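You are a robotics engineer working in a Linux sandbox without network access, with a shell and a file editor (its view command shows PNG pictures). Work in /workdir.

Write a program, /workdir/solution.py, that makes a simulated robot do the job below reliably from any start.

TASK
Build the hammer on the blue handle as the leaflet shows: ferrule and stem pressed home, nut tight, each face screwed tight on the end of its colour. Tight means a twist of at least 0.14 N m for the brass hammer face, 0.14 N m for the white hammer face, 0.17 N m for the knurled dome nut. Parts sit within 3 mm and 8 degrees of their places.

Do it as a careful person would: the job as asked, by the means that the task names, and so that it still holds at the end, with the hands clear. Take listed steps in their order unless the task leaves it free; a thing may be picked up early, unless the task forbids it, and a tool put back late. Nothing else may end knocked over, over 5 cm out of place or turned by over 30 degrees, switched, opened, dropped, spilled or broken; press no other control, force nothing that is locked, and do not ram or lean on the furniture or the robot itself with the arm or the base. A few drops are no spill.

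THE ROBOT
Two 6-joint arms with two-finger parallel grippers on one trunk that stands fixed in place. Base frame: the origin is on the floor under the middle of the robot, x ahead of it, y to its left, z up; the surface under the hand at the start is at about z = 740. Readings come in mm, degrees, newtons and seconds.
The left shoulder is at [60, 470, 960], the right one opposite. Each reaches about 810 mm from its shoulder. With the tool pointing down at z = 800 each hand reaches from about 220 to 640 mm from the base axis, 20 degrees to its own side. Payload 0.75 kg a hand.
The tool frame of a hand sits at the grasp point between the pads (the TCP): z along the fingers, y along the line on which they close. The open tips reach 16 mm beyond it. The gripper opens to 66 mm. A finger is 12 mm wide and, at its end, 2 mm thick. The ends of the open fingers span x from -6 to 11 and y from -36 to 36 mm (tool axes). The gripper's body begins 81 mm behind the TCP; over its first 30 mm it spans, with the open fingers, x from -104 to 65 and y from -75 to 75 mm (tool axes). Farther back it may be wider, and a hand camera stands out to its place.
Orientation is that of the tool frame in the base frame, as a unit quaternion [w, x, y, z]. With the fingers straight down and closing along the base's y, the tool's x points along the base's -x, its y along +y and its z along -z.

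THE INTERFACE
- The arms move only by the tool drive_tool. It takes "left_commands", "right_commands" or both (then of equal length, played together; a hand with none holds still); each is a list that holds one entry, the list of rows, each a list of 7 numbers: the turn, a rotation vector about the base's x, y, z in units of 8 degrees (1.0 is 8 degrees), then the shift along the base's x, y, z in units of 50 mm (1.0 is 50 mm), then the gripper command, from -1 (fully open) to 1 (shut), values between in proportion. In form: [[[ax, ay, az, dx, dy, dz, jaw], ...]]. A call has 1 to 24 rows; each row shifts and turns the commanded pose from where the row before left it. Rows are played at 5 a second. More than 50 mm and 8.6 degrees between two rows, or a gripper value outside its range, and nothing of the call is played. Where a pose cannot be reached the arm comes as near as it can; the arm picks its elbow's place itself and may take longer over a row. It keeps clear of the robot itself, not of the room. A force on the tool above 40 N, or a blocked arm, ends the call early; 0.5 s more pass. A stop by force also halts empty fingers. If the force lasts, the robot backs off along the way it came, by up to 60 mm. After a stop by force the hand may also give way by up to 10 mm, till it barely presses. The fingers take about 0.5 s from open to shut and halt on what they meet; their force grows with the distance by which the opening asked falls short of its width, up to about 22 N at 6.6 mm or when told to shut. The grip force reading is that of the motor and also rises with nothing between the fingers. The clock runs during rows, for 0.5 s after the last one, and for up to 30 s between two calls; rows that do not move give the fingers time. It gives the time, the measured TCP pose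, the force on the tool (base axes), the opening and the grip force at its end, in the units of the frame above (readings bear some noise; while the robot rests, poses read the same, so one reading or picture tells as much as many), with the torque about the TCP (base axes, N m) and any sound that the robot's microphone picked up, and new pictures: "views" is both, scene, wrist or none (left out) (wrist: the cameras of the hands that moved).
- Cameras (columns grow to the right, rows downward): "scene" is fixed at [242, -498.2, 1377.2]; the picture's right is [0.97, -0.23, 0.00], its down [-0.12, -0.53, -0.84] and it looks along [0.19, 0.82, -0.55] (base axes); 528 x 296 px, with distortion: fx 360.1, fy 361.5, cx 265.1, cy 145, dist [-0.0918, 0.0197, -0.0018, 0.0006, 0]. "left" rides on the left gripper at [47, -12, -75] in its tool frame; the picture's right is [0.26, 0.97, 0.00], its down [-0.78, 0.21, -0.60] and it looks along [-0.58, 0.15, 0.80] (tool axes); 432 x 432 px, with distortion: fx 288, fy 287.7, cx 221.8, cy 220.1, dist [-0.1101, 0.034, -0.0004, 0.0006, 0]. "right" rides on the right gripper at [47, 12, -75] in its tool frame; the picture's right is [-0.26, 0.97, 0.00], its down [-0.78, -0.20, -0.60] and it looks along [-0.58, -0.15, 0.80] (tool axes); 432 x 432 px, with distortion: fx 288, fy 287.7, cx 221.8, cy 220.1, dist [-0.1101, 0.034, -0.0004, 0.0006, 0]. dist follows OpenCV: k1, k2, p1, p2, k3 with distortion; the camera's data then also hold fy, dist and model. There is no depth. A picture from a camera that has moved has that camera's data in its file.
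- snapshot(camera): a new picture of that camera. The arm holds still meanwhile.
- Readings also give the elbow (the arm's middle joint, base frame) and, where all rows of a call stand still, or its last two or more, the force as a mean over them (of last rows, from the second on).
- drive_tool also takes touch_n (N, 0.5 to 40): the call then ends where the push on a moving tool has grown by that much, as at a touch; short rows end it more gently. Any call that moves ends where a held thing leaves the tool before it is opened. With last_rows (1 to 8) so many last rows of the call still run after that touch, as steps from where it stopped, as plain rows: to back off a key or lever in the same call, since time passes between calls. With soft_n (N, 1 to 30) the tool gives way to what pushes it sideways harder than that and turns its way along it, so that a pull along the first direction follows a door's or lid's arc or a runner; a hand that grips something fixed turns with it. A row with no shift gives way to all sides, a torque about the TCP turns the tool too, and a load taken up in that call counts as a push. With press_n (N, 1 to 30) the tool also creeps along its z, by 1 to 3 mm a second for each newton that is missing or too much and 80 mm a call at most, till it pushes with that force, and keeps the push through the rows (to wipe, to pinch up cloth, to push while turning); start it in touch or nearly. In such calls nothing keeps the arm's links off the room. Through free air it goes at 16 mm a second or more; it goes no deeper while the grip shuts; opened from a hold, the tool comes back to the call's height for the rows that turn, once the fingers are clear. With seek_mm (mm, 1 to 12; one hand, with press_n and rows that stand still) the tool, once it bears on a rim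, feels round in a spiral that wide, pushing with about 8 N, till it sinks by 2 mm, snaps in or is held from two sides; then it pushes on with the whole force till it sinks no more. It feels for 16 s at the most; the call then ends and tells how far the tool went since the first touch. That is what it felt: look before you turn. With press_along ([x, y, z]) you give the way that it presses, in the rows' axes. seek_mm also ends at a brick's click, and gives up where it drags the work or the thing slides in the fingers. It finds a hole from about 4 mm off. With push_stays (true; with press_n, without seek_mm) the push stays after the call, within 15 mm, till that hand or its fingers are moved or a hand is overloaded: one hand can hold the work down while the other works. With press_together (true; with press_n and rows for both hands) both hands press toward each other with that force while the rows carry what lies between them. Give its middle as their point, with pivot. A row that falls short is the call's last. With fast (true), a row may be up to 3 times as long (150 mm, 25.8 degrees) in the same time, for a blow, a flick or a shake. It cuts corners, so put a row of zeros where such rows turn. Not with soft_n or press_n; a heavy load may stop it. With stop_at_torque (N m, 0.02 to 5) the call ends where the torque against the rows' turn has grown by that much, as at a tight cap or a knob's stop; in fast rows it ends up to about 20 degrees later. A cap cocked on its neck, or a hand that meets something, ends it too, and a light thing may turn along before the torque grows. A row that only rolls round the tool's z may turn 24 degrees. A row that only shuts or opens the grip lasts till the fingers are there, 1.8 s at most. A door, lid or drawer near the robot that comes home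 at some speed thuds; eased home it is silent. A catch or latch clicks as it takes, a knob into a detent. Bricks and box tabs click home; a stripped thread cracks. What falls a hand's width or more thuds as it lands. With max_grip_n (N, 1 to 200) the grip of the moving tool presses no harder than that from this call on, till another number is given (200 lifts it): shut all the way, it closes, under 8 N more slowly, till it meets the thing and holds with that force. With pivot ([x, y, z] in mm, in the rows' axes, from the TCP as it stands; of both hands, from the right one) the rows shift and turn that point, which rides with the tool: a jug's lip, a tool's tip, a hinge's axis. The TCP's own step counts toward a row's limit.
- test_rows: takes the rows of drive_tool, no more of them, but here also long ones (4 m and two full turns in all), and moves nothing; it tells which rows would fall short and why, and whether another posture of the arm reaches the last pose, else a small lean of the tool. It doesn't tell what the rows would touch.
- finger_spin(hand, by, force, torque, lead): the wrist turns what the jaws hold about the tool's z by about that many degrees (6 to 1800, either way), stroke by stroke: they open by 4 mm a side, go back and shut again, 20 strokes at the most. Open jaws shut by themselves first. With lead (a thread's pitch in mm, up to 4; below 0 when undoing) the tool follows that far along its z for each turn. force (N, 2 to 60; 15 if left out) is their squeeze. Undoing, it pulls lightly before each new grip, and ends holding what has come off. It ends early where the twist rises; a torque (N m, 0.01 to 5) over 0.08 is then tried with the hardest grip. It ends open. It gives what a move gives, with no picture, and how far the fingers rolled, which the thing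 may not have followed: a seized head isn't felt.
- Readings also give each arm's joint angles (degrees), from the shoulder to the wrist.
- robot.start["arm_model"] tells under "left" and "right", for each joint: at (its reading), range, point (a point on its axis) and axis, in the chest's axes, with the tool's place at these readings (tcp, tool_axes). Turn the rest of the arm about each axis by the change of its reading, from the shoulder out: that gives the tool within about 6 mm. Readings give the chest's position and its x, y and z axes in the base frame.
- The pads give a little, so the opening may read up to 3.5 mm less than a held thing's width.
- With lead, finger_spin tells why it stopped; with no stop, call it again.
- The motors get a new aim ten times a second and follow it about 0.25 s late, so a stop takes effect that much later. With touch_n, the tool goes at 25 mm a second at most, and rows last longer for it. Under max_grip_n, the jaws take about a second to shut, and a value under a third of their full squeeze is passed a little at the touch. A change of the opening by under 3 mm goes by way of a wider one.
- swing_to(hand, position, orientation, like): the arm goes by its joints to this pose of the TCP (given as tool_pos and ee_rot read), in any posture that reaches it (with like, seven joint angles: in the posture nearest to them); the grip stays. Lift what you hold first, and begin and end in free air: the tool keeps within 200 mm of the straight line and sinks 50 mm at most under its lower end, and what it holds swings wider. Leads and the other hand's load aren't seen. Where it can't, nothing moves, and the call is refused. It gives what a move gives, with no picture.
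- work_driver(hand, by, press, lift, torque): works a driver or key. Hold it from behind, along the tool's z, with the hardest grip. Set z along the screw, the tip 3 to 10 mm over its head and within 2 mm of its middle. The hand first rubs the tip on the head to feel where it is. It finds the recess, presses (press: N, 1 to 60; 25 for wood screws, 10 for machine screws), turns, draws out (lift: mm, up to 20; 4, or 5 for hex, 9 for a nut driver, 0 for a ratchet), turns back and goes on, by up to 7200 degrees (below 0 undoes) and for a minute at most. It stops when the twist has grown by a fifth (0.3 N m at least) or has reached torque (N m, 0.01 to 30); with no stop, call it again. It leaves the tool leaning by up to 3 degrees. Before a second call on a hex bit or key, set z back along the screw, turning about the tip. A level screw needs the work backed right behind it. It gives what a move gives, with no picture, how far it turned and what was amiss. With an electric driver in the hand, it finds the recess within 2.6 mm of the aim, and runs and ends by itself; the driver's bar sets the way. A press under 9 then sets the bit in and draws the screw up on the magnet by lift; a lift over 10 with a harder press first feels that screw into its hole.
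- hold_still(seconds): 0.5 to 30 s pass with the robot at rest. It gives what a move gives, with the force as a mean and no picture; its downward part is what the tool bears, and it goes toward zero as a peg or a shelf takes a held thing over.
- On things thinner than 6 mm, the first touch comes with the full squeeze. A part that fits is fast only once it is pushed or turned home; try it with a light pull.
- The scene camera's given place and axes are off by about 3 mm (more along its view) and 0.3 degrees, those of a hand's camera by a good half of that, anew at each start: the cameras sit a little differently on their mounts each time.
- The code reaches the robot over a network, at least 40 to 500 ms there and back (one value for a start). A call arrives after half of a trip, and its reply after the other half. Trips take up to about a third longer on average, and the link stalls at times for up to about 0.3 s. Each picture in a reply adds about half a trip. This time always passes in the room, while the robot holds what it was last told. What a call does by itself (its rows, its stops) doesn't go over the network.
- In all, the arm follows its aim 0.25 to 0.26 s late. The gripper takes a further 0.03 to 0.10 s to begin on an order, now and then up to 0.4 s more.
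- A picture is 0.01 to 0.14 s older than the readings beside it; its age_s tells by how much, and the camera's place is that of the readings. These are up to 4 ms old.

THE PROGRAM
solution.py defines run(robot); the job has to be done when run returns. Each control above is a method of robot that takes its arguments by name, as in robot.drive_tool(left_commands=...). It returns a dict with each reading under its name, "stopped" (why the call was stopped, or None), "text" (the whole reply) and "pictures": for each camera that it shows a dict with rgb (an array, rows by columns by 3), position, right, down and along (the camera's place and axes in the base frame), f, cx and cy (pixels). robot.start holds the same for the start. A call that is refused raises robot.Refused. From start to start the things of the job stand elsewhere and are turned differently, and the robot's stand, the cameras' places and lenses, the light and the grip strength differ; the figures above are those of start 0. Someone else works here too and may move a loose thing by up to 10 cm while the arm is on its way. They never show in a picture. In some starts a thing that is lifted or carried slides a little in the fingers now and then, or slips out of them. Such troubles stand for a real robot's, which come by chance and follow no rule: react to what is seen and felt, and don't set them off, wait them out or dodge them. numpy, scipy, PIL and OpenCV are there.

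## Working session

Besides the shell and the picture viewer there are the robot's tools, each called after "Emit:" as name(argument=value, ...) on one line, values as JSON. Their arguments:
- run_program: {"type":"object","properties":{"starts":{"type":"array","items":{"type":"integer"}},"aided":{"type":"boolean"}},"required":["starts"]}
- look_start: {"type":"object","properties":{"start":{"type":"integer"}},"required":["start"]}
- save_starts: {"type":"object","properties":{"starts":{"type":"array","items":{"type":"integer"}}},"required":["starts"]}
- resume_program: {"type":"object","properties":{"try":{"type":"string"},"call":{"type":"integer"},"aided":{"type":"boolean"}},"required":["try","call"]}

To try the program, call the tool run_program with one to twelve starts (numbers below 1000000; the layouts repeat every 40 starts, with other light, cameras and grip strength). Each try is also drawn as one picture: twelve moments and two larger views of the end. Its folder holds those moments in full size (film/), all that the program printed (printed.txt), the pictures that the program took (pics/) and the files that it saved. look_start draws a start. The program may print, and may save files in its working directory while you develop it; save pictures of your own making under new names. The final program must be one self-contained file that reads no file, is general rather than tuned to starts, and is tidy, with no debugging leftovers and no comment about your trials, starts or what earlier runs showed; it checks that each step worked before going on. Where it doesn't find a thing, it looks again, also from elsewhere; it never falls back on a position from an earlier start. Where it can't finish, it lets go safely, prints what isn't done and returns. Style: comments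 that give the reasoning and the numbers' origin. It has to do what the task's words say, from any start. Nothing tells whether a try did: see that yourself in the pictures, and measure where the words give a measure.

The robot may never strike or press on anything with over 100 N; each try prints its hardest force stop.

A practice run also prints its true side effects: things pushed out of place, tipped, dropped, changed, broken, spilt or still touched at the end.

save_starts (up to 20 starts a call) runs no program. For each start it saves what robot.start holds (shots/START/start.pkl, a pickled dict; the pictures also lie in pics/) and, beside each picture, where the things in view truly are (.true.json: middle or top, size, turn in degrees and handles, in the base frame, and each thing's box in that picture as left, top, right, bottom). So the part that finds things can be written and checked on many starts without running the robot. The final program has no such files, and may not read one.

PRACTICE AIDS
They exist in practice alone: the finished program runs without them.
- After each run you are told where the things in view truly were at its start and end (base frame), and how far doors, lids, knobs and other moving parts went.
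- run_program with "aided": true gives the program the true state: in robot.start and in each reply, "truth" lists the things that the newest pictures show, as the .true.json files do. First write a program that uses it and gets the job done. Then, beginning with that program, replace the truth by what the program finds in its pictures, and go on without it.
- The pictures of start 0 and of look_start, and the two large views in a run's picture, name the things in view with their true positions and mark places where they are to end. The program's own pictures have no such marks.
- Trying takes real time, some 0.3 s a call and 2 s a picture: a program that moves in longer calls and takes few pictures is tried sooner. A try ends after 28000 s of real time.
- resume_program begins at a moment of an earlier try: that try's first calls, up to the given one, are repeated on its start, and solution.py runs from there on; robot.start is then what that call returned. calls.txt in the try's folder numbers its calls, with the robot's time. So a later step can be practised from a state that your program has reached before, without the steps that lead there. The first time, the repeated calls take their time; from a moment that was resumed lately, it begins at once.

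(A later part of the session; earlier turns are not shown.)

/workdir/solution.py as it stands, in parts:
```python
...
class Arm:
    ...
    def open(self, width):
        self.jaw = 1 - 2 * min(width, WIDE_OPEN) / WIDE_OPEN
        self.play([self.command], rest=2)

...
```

```bash
cd /workdir && ls && wc -l src/*.py && df -h . | tail -1
```

```text
build.py
dev
mont.py
pics
runs
shots
show.sh
solution.py
sq.py
src
start0
t.py
v
   153 src/a_geometry.py
   254 src/b_shapes.py
   228 src/c_vision.py
    84 src/d_linkage.py
   357 src/e_arm.py
   102 src/f_parts.py
    76 src/g_cell.py
   313 src/h_finding.py
   218 src/i_handling.py
   152 src/j_mounting.py
   209 src/k_screwing.py
    56 src/l_job.py
  2202 total
/dev/vda        252G  4.8G   77G   6% /
```

```bash
cd /workdir && python3 build.py dev/x17.py && python3 -c "import ast;ast.parse(open('solution.py').read())" && wc -l solution.py && cat dev/x17.py && cat build.py
```

```text
2363 solution.py
def err(p,at):
    if p.name not in LOG.truth: return ''
    tilt=angle(at[:3,2],Z);tilt=180-tilt if p.name=='white face' else tilt
    return 'e %.1f t %d/%d'%(norm(apply(at,p.middle)-truth(p.name)),tilt,LOG.truth[p.name]['tilt'])
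_rec=recognise
def recognise(cell,p,spot,views,h=()):
    r=_rec(cell,p,spot,views,h)
    if r[0]>0.6 or h: dbg('match','NEAR' if h else '',p.name,'%.2f'%r[0],apply(r[1],p.middle).round(),len(views),err(p,r[1]))
    if h: note('near',name=p.name,spot=spot,views=[v.n for v in views],pose=r[1])
    return r
_sn=search_near
def search_near(shape,start,views,*a):
    f=_sn(shape,start,views,*a);n=[p.name for p in CELL.parts if p.shape is shape][0]
    if f.count>50 and (f.support<.5 or norm(start[:3,3]-views[0].eye)<190): dbg('seen',n,f.count,'%.2f'%f.support,f.move[:3].round(1))
    return f
_sg=sight_gap
def sight_gap(cell,p,v,g):
    r=_sg(cell,p,v,g);dbg('gap',p.name,'%.1f sup %.2f'%r,'ang %.0f'%angle(v.eye-(cell.hammer@p.seat)[:3,3],(cell.hammer@p.seat)[:3,2]),tr(p.name)[6:50]);return r
_il=inspect_load
def inspect_load(a):
    p=a.held;f=_il(a);ax=f.pose[:3,2];dbg('inspect',p.name,f.count,'%.2f'%f.support,f.move,'centre',apply(f.pose,p.middle),'tilt %.1f yaw %.1f'%(angle(ax,Z),(np.degrees(np.arctan2(ax[1],ax[0])))%180-90),tr(p.name));note('inspect',name=p.name,pose=f.pose,of=a.other.views[-1].n,tool=a.tool,opening=a.opening)
_survey=survey
def survey(cell):
    global CELL
    CELL=cell;_survey(cell);note('survey',views=[v.n for v in cell.views],leaflet=cell.leaflet);dbg('lids',len(cell.lids),'missing',[p.name for p in cell.missing])
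_persist=persist
def persist(step,cell,*a,**k):
    def s(*x):
        try: step(*x)
        except Trouble as t: dbg('TROUBLE',t,'@',' '.join(f.name for f in traceback.extract_tb(t.__traceback__) if len(f.name)>2));checkpoint(cell);raise
    r=_persist(s,cell,*a,**k)
    if step.__name__ in('slide_on','screw_on','survey'): dbg('DONE' if r else 'FAILED',*[p.name for p in a]);checkpoint(cell)
    return r
_roll=Arm.roll
def roll(a,d,rest=1):
    _roll(a,d,rest)
    if rest==0 and a.jaw==1: LOG.f.write('%d '%(100*a.resistance))
Arm.roll=roll
for n_ in ('look_closely','locate','retake','move_aside'): wrap(n_)
if 'CK' in globals():
    def main(robot):
        global CELL
        CELL=cell=restore(robot)
        for a in cell.arms: a.snapshot()
        if not cell.parts[0].mounted:
            for part in cell.parts[1:]: persist(lay_ready, cell, part, tries=3)
        for p in cell.parts[globals().get('FIRST',0):globals().get('LAST',7)]:
            if not persist(screw_on if p.torque else slide_on,cell,p): break
        for arm in cell.arms: persist(clear_away, cell, arm, tries=3)
import sys,glob
parts=[open(f).read().strip('\n') for f in sorted(glob.glob('/workdir/src/*.py'))]
lib='\n\n\n'.join(parts)+'\n'
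open('/workdir/dev/lib.py','w').write(lib)
if len(sys.argv)>1 and sys.argv[1]=='lib': sys.exit()
import base64
extra=''.join('\n\n'+(open(f).read() if f.endswith('.py') else 'CK=%r'%base64.b64encode(open(f,'rb').read())) for f in (['/workdir/dev/harness.py']+sys.argv[1:] if len(sys.argv)>1 else []))
compile(lib+extra,'solution.py','exec')
open('/workdir/solution.py','w').write(lib+extra)
import dis,builtins,types
ns={};exec(compile(lib+extra,'solution.py','exec'),ns)
def walk(c):
    for i in dis.get_instructions(c):
        if i.opname=='LOAD_GLOBAL' and i.argval not in ns and not hasattr(builtins,i.argval) and i.argval not in('LOG','CK','CELL','cell'): print('UNDEFINED',i.argval,c.co_name)
    for k in c.co_consts:
        if isinstance(k,types.CodeType): walk(k)
walk(compile(lib+extra,'solution.py','exec'))
```

```bash
cd /workdir && cat src/e_arm.py src/f_parts.py
```

```text
# ---------------------------------------------------------------------------------------- arms

WIDE_OPEN = 66


class Arm:
    """One arm with its gripper and camera. Poses given to it are true ones, in the bench frame."""
    # By how much each joint's command leads it when it comes to rest from a falling and from a
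    # rising move. Friction and weight cause this; the arm refines the numbers with every move.
    LEAD = np.array([[-0.25, -1.8, -0.9, -0.15, -0.2, -0.3], [0.25, -0.5, -0.4, 0.15, 0.2, 0.3]])
    FOREARM_POINTS, LINK_RADIUS = np.outer(np.linspace(0, FOREARM, 9), Z), 45
    UPPER_SOLID = Solid.box((-45, 105), (-50, 50), (0, 345))
    FORE_SOLID = Solid.box((-45, 45), (-45, 45), (-30, FOREARM + 30))
    TRAVEL_GAP = 25
    STIFFNESS = np.array([43, 265, 227, 10, 37, 10])  # N m per radian, from force readings against leads

    def __init__(self, cell, name, shoulder):
        self.cell, self.name, self.shoulder = cell, name, shoulder
        self.calibration = Calibration(inv(cell.bench) @ shoulder)
        self.command = None  # the posture that the robot was told to take up; None while that is unknown
        self.lead, self.rising = self.LEAD.copy(), np.zeros(6, int)
        self.jaw = -1.0
        self.mount = inv(self.read_pose) @ View(cell.reply["pictures"][name]).pose
        self.views = deque(maxlen=7)
        self.held, self.grip = None, None  # the part in the hand, and its pose in the tool frame

    # Readings

    def reading(self, key):
        return np.array(self.cell.reply[f"{self.name}_{key}"])

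    @property
    def read_pose(self):
        return pose(Rotation.from_quat(np.roll(self.reading("ee_rot"), -1)).as_matrix(), self.reading("tool_pos"))

    @property
    def joints(self):
        return joints_for(inv(self.shoulder) @ self.read_pose)

    @property
    def tool(self):
        return self.calibration.tool(self.joints)

    @property
    def opening(self):
        return float(self.reading("gripper_width"))

    @property
    def resistance(self):
        """The torque against a clockwise roll, the wrist's own friction included."""
        return -self.reading("torque") @ self.read_pose[:3, 2]

    @property
    def has_lost_hold(self):
        """Whether the fingers have shut further than they can on what they held, even at its very edge."""
        return self.held is not None and self.opening < 0.6 * self.held.width - 1.5

    @property
    def other(self):
        return next(arm for arm in self.cell.arms if arm is not self)

    # Room to move

    @property
    def load(self):
        """The solids of the loose part in the hand, in the tool frame."""
        return [solid.moved(self.grip) for solid in self.held.solids] if self.held and not self.held.mounted else []

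    def solids(self, joints=None):
        upper, fore, tool = self.calibration.links(self.joints if joints is None else joints)
        return ([solid.moved(tool) for solid in Hand.at(round(self.opening)).solids + self.load]
                + [self.UPPER_SOLID.moved(upper), self.FORE_SOLID.moved(fore)])

    def clearance(self, joints, solids, opening=None, load=()):
        """The least gap between the solids and forearm, hand or load (points in the tool frame)."""
        _, fore, tool = self.calibration.links(joints)
        points, berth = Hand.at(round(self.opening if opening is None else opening)).skin
        points, berth = np.vstack([points, *load]), np.r_[berth, np.zeros(len(load))]
        batches = np.array_split(tool.reshape(-1, 4, 4), tool.size // 3000 + 1)  # all at once would fill the memory
        hand = [(gaps(apply(some, points), solids, self.TRAVEL_GAP + 6) - berth).min(axis=-1) for some in batches]
        arm = gaps(apply(fore, self.FOREARM_POINTS), solids, self.TRAVEL_GAP + self.LINK_RADIUS + 1) - self.LINK_RADIUS
        return np.minimum(np.concatenate(hand).reshape(arm.shape[:-1]), arm.min(axis=-1))

    def awkwardness(self, tools, solids, opening):
        """A cost for each column of tool poses, passed one after the other; infinite where they cannot be."""
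        joints = self.calibration.joints(tools)
        slack, gap = leeway(joints).min(axis=0), np.full(joints.shape[1], -99.0)
        slack[np.ptp(joints, axis=0).max(axis=1) > 90] = -1  # the wrist would flip on the way
        if np.any(slack > 0):
            gap[slack > 0] = self.clearance(joints[:, slack > 0], solids, opening).min(axis=0)
        cost = risk(gap) + np.exp(-slack.clip(0) / 6) + sweep(joints[0], self.joints) / 4000
        return np.where(gap > -0.5, cost, np.inf)

    def route(self, goal):
        """Joint postures that lead to the goal clear of everything; less clear only near the two ends."""
        start, solids = self.joints, self.cell.solids() + self.other.solids()
        load = apply(self.grip, self.held.skin) if self.held else ()
        ends = np.array([start, goal])
        solids += [Bench.unseen] * bool(self.clearance(ends, [Bench.unseen], load=load).min() >= self.TRAVEL_GAP - 3)
        end_gaps = self.clearance(ends, solids, load=load)

        def is_free(a, b, widening=0.15, berth=self.TRAVEL_GAP):
            path = np.linspace(a, b, int(sweep(a, b) / (0.8 * berth)) + 3)
            needed = np.min(end_gaps - 2 + widening * sweep(path[:, None], ends), axis=1).clip(None, berth)
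            return all(np.all(self.clearance(path[k::3], solids, load=load) >= needed[k::3]) for k in range(3))

        if is_free(start, goal):
            return [goal]
        random, tools = self.cell.random, self.calibration.tool(ends)
        steps, aside = shift(np.outer([30, 70, 120, 190], Z)), shift(np.r_[circle(45, 0, 6)[0], circle(45, 150, 6)[0]])
        away = self.calibration.joints(np.r_[np.r_[steps, aside][:, None] @ tools, tools @ inv(steps)[:, None]])
        about = start + random.random((100, 1)) * (goal - start) + random.normal((0, -15, 0, 0, 0, 0), 18, (100, 6))
        stops = np.r_[away.reshape(-1, 6), about].clip(JOINT_LOW, JOINT_HIGH)
        stops = np.r_[ends, stops[self.clearance(stops, solids, load=load) >= min(*end_gaps, self.TRAVEL_GAP)]]
        off_bench = (self.calibration.tool(stops)[:, 0, 3] < BOARD[0][0]) & bool(self.held)  # no place to carry a part
        lengths = sweep(stops[:, None], stops) + 40 + 300 * (off_bench[:, None] | off_bench)
        for demands in ((0.15,), (0.02,), (0.02, 8)):
            chain = shortest_chain(lengths.copy(), lambda i, j: is_free(stops[i], stops[j], *demands))
            if chain:
                return list(stops[chain[1:]])
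        raise Trouble(f"the {self.name} arm finds no free way")

    # Motion

    def play(self, commands, rest=0):
        """Sends commanded postures as rows, then that many rows of rest."""
        commands = np.array([self.command, *commands])
        poses = links(commands)[2]
        turns = untwist(poses[1:] @ inv(poses[:-1]))[:, 3:] / 8
        rows = np.r_[np.c_[turns, np.diff(poses[:, :3, 3], axis=0) / 50], np.zeros((rest, 6))]
        rows = np.diff((np.cumsum(rows, axis=0) / 2).round(3) * 2, axis=0, prepend=0)
        rows = np.c_[rows, np.full(len(rows), self.jaw)]
        self.command = commands[-1]
        for some in np.array_split(rows, (len(rows) - 1) // 24 + 1):
            reply = self.cell.call("drive_tool", **{f"{self.name}_commands": [some.tolist()]})
            if reply["stopped"] or "out of reach" in reply["text"]:
                self.relax()
                raise Stopped(reply["stopped"] or f"the {self.name} arm fell short")
        if self.jaw == 1 and self.has_lost_hold:
            raise Stopped(f"the {self.held.name} is no longer in the {self.name} hand")

    def follow(self, postures, mm=40.0, degrees=7.0, rest=3, free=True):
        """Moves through joint postures at that much a row, with each joint's command leading it."""
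        start, commands, command = self.joints, [], self.command
        path = paced(np.array([start, *postures]), mm, degrees)
        extreme, moving = start, np.zeros(6, bool)
        for joints in path:
            moves = abs(joints - extreme) > 0.08
            self.rising = np.where(moves, joints > extreme, self.rising)
            extreme, moving = np.where(moves, joints, extreme), moving | moves
            wanted = np.where(moving, joints + self.lead[self.rising, range(6)], command)
            commands += list(paced(np.array([command, wanted]), 48, 8.3))
            command = wanted
        self.play(commands, rest)
        if free:
            self.learn_lead(start)

    def learn_lead(self, start):
        side, now = (self.rising, range(6)), self.joints
        surplus = (self.command - now).clip(self.LEAD[0] - 0.8, self.LEAD[1] + 0.8) - self.lead[side]
        # A joint that stuck tells only that it needs at least this lead.
        surplus[(abs(now - start) < 0.06) & ((surplus > 0) != self.rising)] = 0
        surplus /= 2  # the motors' aims scatter by a third of a degree
        self.lead[side] += surplus
        # After a long move it is the weight that has changed, which shifts both leads alike.
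        self.lead[1 - self.rising, range(6)] += surplus * min(sweep(start, now) / 60, 1)
        band = np.diff(self.lead, axis=0)[0].clip(*np.outer((0.4, 2), np.diff(self.LEAD, axis=0)))
        self.lead[1 - self.rising, range(6)] = self.lead[side] - (2 * self.rising - 1) * band

    def travel(self, goal):
        """Goes to a pose or a posture by a free way. If it has hold of the hammer, it lets go first."""
        if self.held and self.held.mounted:
            self.release()
        goal = self.calibration.joints(goal) if np.ndim(goal) == 2 else np.asarray(goal, float)
        self.follow(self.route(goal), rest=4)

    def glide(self, goal, mm=10.0, free=True):
        """Goes to a pose on the straight way."""
        self.follow(self.calibration.joints(between(self.tool, goal, np.linspace(0.1, 1, 10))), mm, 4, free=free)

    def roll(self, degrees, rest=1):
        """Rolls the wrist alone. Rows that do nothing else may be 24 degrees long."""
        self.play(np.linspace(self.command, self.command + degrees * np.eye(6)[5], int(abs(degrees) / 23) + 2)[1:], rest)

    def relax(self):
        """Tells the arm to stay as it is. Rows only add to the commanded posture, so after a stop it is set outright."""
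        self.command, command = None, self.joints + self.lead.mean(axis=0)
        goal = self.shoulder @ links(command)[2]
        self.cell.call("swing_to", hand=self.name, position=goal[:3, 3].tolist(),
                       orientation=np.roll(Rotation.from_matrix(goal[:3, :3]).as_quat(), 1).tolist(),
                       like=self.reading("joint angles").tolist())
        self.command = command

    def place(self, point, line):
        """Where a point of the tool is in a pose's frame, and its shift there for a degree of each joint."""
        here, *moved = apply(inv(line) @ self.calibration.tool(self.joints + np.eye(7, 6, -1) / 10), point)
        return here, 10 * (moved - here).T

    def level(self, point, line):
        return apply(inv(line) @ self.tool, point)[2]

    def bend(self, point, line):
        """The turn of the wrist that brings the point onto the pose's z axis; the wrist sticks least."""
        here, slopes = self.place(point, line)
        return np.r_[0, 0, 0, np.linalg.lstsq(slopes[:2, 3:5], -here[:2], rcond=0.2)[0].clip(-1.5, 1.5), 0]

    def settle(self, point, goal, across, along):
        """Nudges a point of the tool to a pose's origin, to within so much across and along that pose's z.

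        Each nudge lands with a millimetre's scatter, so it takes a few. The shoulder, which sticks
        most, is left slack between its two leads, or else the scatter would make it creep on.
        """
        shares = np.array([0.25, 0, 0.4, 1, 1, 0])
        for patience in (1, 1, 1, 1, 1.2, 1.4, 1.6, 1.8, 2):
            miss, slopes = self.place(point, goal)
            if norm(miss[:2]) < across * patience and abs(miss[2]) < along * patience:
                break
            command = self.command + shares * np.linalg.lstsq(slopes * shares, -miss * (0.8, 0.8, 0.6), rcond=0.1)[0]
            command[1] = self.joints[1] + self.lead[:, 1].mean()
            self.play([command.clip(*(self.joints + self.lead + [[-1.2], [1.2]]))], rest=1)

    def stroke(self, point, line):
        """The joints' turns that take the point 1 mm down the pose's z axis: by the shoulder alone where it can."""
        slopes = self.place(point, line)[1]
        if angle(slopes[:, 1], -Z) < 12:
            return np.eye(6)[1] / -slopes[2, 1]
        return self.calibration.joints(shift(-line[:3, 2]) @ self.tool) - self.joints

    def advance(self, point, line, level):
        """A short move along the pose's z axis, till the point would be at that level."""
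        way = self.level(point, line) - level
        self.follow([self.joints + way * self.stroke(point, line)], 5, free=False)

    def peck(self, point, line, way):
        """Draws back that far, corrects the aim while clear, and comes on again."""
        back = -way * self.stroke(point, line)
        back += np.sign(back) * (abs(back) > 0.1) * np.diff(self.lead, axis=0)[0]
        bend = 0.7 * self.bend(point, line)
        self.play(self.command + np.outer([0.5, 1, 1, 1, 1, 0.45, 0.2, 0], back) + np.outer([0, 0, 0, 1, 1, 1, 1, 1], bend), 2)

    def push(self, point, line, newtons):
        """Presses down the pose's z axis. Each joint is wound up by its share, so the tool keeps its lean."""
        torques = -newtons * np.degrees(self.place(point, line)[1][2]) / 1000
        wind = np.degrees(torques / self.STIFFNESS)
        goal = self.joints + wind + self.lead.mean(axis=0) + np.diff(self.lead, axis=0)[0] * wind.clip(-0.5, 0.5)
        self.play(np.linspace(self.command, goal, 5)[1:], rest=2)

    def open(self, width):
        self.jaw = 1 - 2 * min(width, WIDE_OPEN) / WIDE_OPEN
        self.play([self.command], rest=2)

    def release(self):
        """Lets go, and draws back along the fingers till they are clear."""
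        part = self.held
        self.open(max(self.opening, part.widest) + 14)
        self.held = None
        self.glide(self.tool @ shift(-part.approach * Z))

    # Sight

    def fingers_in_view(self, opening):
        return [finger.moved(inv(self.mount)) for finger in Hand.at(round(opening)).fingers]

    def snapshot(self):
        view = View(self.cell.call("snapshot", camera=self.name)["pictures"][self.name])
        view.joints, view.pose, view.screens = self.joints, self.tool @ self.mount, self.other.solids()
        view.fingers = self.fingers_in_view(self.opening)
        self.views.append(view)
        return view

    def look(self):
        """A picture, which also refines the calibration."""
        view = self.snapshot()
        self.sight_bench(view)
        return view

    def sight_bench(self, view):
        tool, doubt = self.calibration.tool(view.joints), self.calibration.doubt(view.joints)
        view.pose, reaches = tool @ self.mount, (4, 2, 2)
        slack = np.sqrt(np.trace(doubt[3:, 3:]) + np.trace(doubt[:3, :3]) / 25)  # 5 mm look like a degree
        if slack > 0.5:
            span = min(3 * slack, 10)
            pans = np.arange(-span, span, 0.75)
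            view.pose = best_camera(view, view.pose @ turn(grid(pans, pans, pans[::2])), 3)
            tool, doubt, reaches = view.pose @ inv(self.mount), spread(2 * span, span / 2), (10, 7, 4, 2, 2)
        fit = Fit(Bench, np.eye(4), [view], 9 * doubt, reaches, tool, self.cell.loose_solids() + self.cell.hammer_solids())
        if fit.count * fit.support > 15 and fit.support > 0.45:
            self.calibration.add(view.joints, inv(fit.pose) @ tool, fit.information)
        for earlier in self.views:
            earlier.pose = self.calibration.tool(earlier.joints) @ self.mount
        return fit

    def sight_load(self):
        """Sees how the part lies in the fingers: it may have slid along the pads or swung between them."""
        part, view = self.held, self.look()
        hold = apply(inv(self.grip), (Hand.PAD_X, 0, part.depth)) * Z
        pivot = self.tool @ shift(apply(self.grip, hold))
        poses = pivot @ turn(Y, np.arange(-24, 25, 4)) @ inv(pivot) @ self.tool @ self.grip
        slides = grid(np.arange(-8, 8, 0.7), [0], np.arange(-6, part.approach / 3.5, 0.7)) @ pivot[:3, :3].T
        starts = [self.tool @ self.grip, *peaks(scan(part.shape, poses, slides, [view]), poses, slides, 6)]
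        freedom = spread((2, 0.5, 2), 0.7 if part.torque else (3, 4, 2))  # a closed end shows little of its lean
        # Bright metal has many false edges, so a change has to be seen the better the bigger it is.
        fit = max((Fit(part.shape, start, [view], freedom, (4, 3, 2, 2), pivot) for start in starts),
                  key=lambda fit: fit.support - 0.03 * norm(apply(fit.pose, hold) - pivot[:3, 3]) ** 0.5
                  - 0.005 * angle(fit.pose[:3, 2], starts[0][:3, 2]))
        if fit.support > 0.55:
            self.grip = inv(self.tool) @ fit.pose
        return fit

    def find_mount(self, views):
        """Finds the camera's true place on the hand by the open fingers, which are in every picture."""
        hand, bare = Hand.at(WIDE_OPEN), [copy(view) for view in views]
        for view in bare:
            view.pose, view.screens, view.fingers = self.mount, [], []
        fit = Fit(hand, np.eye(4), bare, spread(3, 0.3), (14, 8, 4, 2, 2), self.mount)
        self.mount = inv(fit.pose) @ self.mount
        for view in views:
            view.fingers = self.fingers_in_view(WIDE_OPEN)


def risk(gap):
    """The cost of passing that close. A unit of cost stands for about one failure in a hundred."""
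    return 20 * np.exp(-np.maximum(gap, -1) / 2)


def sweep(a, b):
    """About how far the hand's farthest-moving point goes between two postures."""
    return norm((a - b) * (9, 9, 7, 3.5, 3.5, 2), axis=-1)  # mm for each degree of each joint


def shortest_chain(lengths, is_free):
    """The stops from 0 to 1: the shortest chain is tried, and a blocked leg struck out, till one is free."""
    known_free = set()
    for _ in range(400):
        before, chain = dijkstra(lengths, indices=0, return_predecessors=True)[1], [1]
        while chain[0] > 0:
            chain.insert(0, before[chain[0]])
        if chain[0] < 0:
            break
        for leg in zip(chain, chain[1:]):
            if leg not in known_free and not is_free(*leg):
                lengths[leg] = lengths[leg[::-1]] = 0
                break
            known_free.add(leg)
        else:
            return chain
    return None


def paced(postures, mm, degrees):
    """Postures along a path, the first left out, with at most that much tool motion between them."""
    dense = np.concatenate([np.linspace(a, b, int(sweep(a, b) / 15) + 2) for a, b in zip(postures, postures[1:])])
    tools = links(dense)[2]
    steps = untwist(inv(tools[:-1]) @ tools[1:])
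    rows = np.r_[0, np.cumsum(np.maximum(norm(steps[:, :3], axis=1) / mm, norm(steps[:, 3:], axis=1) / degrees))]
    marks = np.linspace(0, rows[-1], int(rows[-1]) + 2)[1:]
    return np.stack([np.interp(marks, rows, column) for column in dense.T], axis=1)
# --------------------------------------------------------------------------------------- parts
# A grip is a part's pose in the tool frame. Its pitch is the hand's lean from the part's axis:
# 0 from above, 180 from below. With an upright grip a part can be mounted or stood down; with
# an overturned one it is handed to the other hand.

UPRIGHT, OVERTURNED = np.arange(-50, 51, 10), np.r_[-165:-89:15, 90:181:15]


def pitch_of(grip):
    return angle(grip[..., :3, 2], -Z)


def is_upright(grip):
    return (pitch_of(grip) < 65) & (abs(angle(grip[..., :3, 2], Y) - 90) < 20)


class Part:
    """A part of the hammer.

    seat: its pose on the handle. ledges: how far before the seat it can catch on an edge.
    hold: the height and the width of the part where the pads meet it, and how far beyond the TCP that is.
    screw: how far before the seat its thread takes, that thread's lead, and the torque that counts as tight.
    pose: where it was last seen or left; None while that is unknown. last_pose: the one before it went missing.
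    mishaps: how often since then it has not been where it was thought to be.
    """

    def __init__(self, name, shape, seat, ledges, hold, snaps=False, screw=(0, 0, 0), solids=None):
        self.name, self.shape, self.seat, self.ledges, self.snaps = name, shape, seat, ledges, snaps
        self.thread, self.lead, self.torque = screw
        self.hold, self.width, self.depth = hold[0] * Z, hold[1], hold[2]
        self.middle = shape.length / 2 * Z
        self.solids = solids or [Solid.cylinder(shape.radius, (0, shape.length))]
        self.skin = np.concatenate([solid.skin(8) for solid in self.solids])
        self.widest = 2 * self.skin[self.skin[:, 2] > hold[0], 0].max()  # what the open fingers pass over
        self.approach = 33 + shape.length - hold[0]  # from so far off the fingertips are well clear of it
        self.pose, self.last_pose, self.mounted, self.gap, self.mishaps = None, None, False, 0.0, 0
        # For each way to grip it: the grip, and a cost for how poor it is. Rolls leave its shape as it is.
        if shape is HEAD:
            self.rolls = np.eye(4)[None]
            ways = [(self.grip(pitch) @ turn(Z, flat), 0) for pitch, flat in grid(UPRIGHT, (90, -90))]
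            self.take_overs = np.array([grip for grip, _ in ways if pitch_of(grip) < 35])
            ways += [(self.barrel_grip(*way), 1.5) for way in grid((-35, -18, 18, 35), (90, -90), range(-135, 136, 15))]
        else:
            self.rolls = turn(Z, np.arange(0, 360, 7.5))
            # Round a thin part there is no room for four fingers, so the hand that takes it over grips higher.
            self.take_overs = self.grip(0) @ shift(-min(shape.length - hold[0] - 5, 22) * (self.width < 20) * Z) @ self.rolls
            ways = [(self.grip(pitch), 0) for pitch in UPRIGHT]
            # On its side it may squirt out of the fingertips, so a deeper grip is better.
            ways += [(shift(-deeper * Z) @ self.grip(pitch) @ shift(5 * (shape is SLEEVE) * Z), 0.3 * (not deeper))
                     for pitch, deeper in grid(OVERTURNED, (0, 3))]
        if shape not in (HEAD, STEM):
            ways += [(self.rim_grip(pitch, skew), 1.5 + (skew / 10) ** 2)
                     for pitch, skew in grid((*range(-40, 41, 10), *range(150, 211, 10)), range(-14, 15, 7))]
        self.grips, self.grip_costs = map(np.array, zip(*ways))

    @property
    def place(self):
        """Its pose on the handle, where it may still be a gap away from its seat."""
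        return self.seat @ shift(self.gap * Z)

    def overturned(self, at):
        return at @ shift(2 * self.middle) @ turn(Y, 180)

    def grip(self, pitch):
        """A part that is to be screwed lies near the axis of the wrist's roll, any other in the pads' middle."""
        aside = 0.8 if pitch == 0 and self.torque else Hand.PAD_X
        return shift((aside, 0, self.depth)) @ turn(Y, 180 + pitch) @ shift(-self.hold)

    def barrel_grip(self, pitch, flat, skew):
        """A makeshift for a head that has fallen: a round end can be gripped however it lies, and leaves the flats free."""
        return (shift((Hand.PAD_X, 0, 12)) @ turn(Y, 180 + pitch) @ shift(18.5 * np.sign(pitch) * X)
                @ turn(Z, flat) @ turn(Y, skew) @ shift(-self.middle))

    def rim_grip(self, pitch, skew):
        """A makeshift to get the part out of a tight spot: the higher fingertip is 5 mm below its rim."""
        rims = self.shape.outside[self.shape.outside[:, 0] > 0.9 * self.shape.radius, 1]
        height, depth = rims.max() - 3 if pitch < 90 else 3, Hand.TIP - 2 - self.shape.radius * np.radians(abs(skew))
        return shift((Hand.PAD_X, 0, depth)) @ turn(X, skew) @ turn(Y, 180 + pitch) @ shift(-height * Z)


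def make_holds():
    """The two places where a hand steadies the hammer from the side: its handle, and the flats of its head."""
    handle = Part("handle", HANDLE, np.eye(4), [], (112, 28, 8))
    flats = Part("head", HEAD, shift(190.7 * Z), [], (12, 28, Hand.TIP))
    for hold, rolls in ((handle, handle.rolls), (flats, turn(Z, [90, -90]))):
        hold.mounted, hold.approach = True, 70
        hold.grips = np.concatenate([hold.grip(side * pitch) @ rolls for side, pitch in grid((1, -1), range(70, 101, 10))])
    return handle, flats


def make_parts():
    """The parts in the leaflet's order. Each seat is the top of what comes before."""
    stem = [Solid.cylinder(7, (0, 30)), Solid.cylinder(13.5, (30, 33)), Solid.cylinder(5, (33, 104))]
    head = [Solid.box((-14, 14), (-25, 25), (0, 26)), Solid.box((-4, 4), (-32, 32), (9, 17))]
    white_end, brass_end = shift(190.7 * Z) @ [WHITE_END, BRASS_END]
    return [Part("ferrule", FERRULE, shift(141.5 * Z), [12], (7, 27.9, 13.6), snaps=True),
            Part("stem", STEM, shift(123.6 * Z), [30], (43, 9.8, 11), snaps=True, solids=stem),
            Part("sleeve", SLEEVE, shift(156.7 * Z), [71, 57], (20, 17, 9)),
            Part("head", HEAD, shift(190.7 * Z), [37, 23], (14, 28, 8.5), solids=head),
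            Part("nut", NUT, shift(216.7 * Z), [10.6], (6, 23.7, 12.5), screw=(8, 1.25, 0.17)),
            Part("brass face", BRASS_FACE, brass_end, [7.8], (8.7, 28, 10.5), screw=(4.6, 1.25, 0.14)),
            Part("white face", WHITE_FACE, white_end, [7.5], (8.7, 28, 10.5), screw=(4, 1.0, 0.14))]
```

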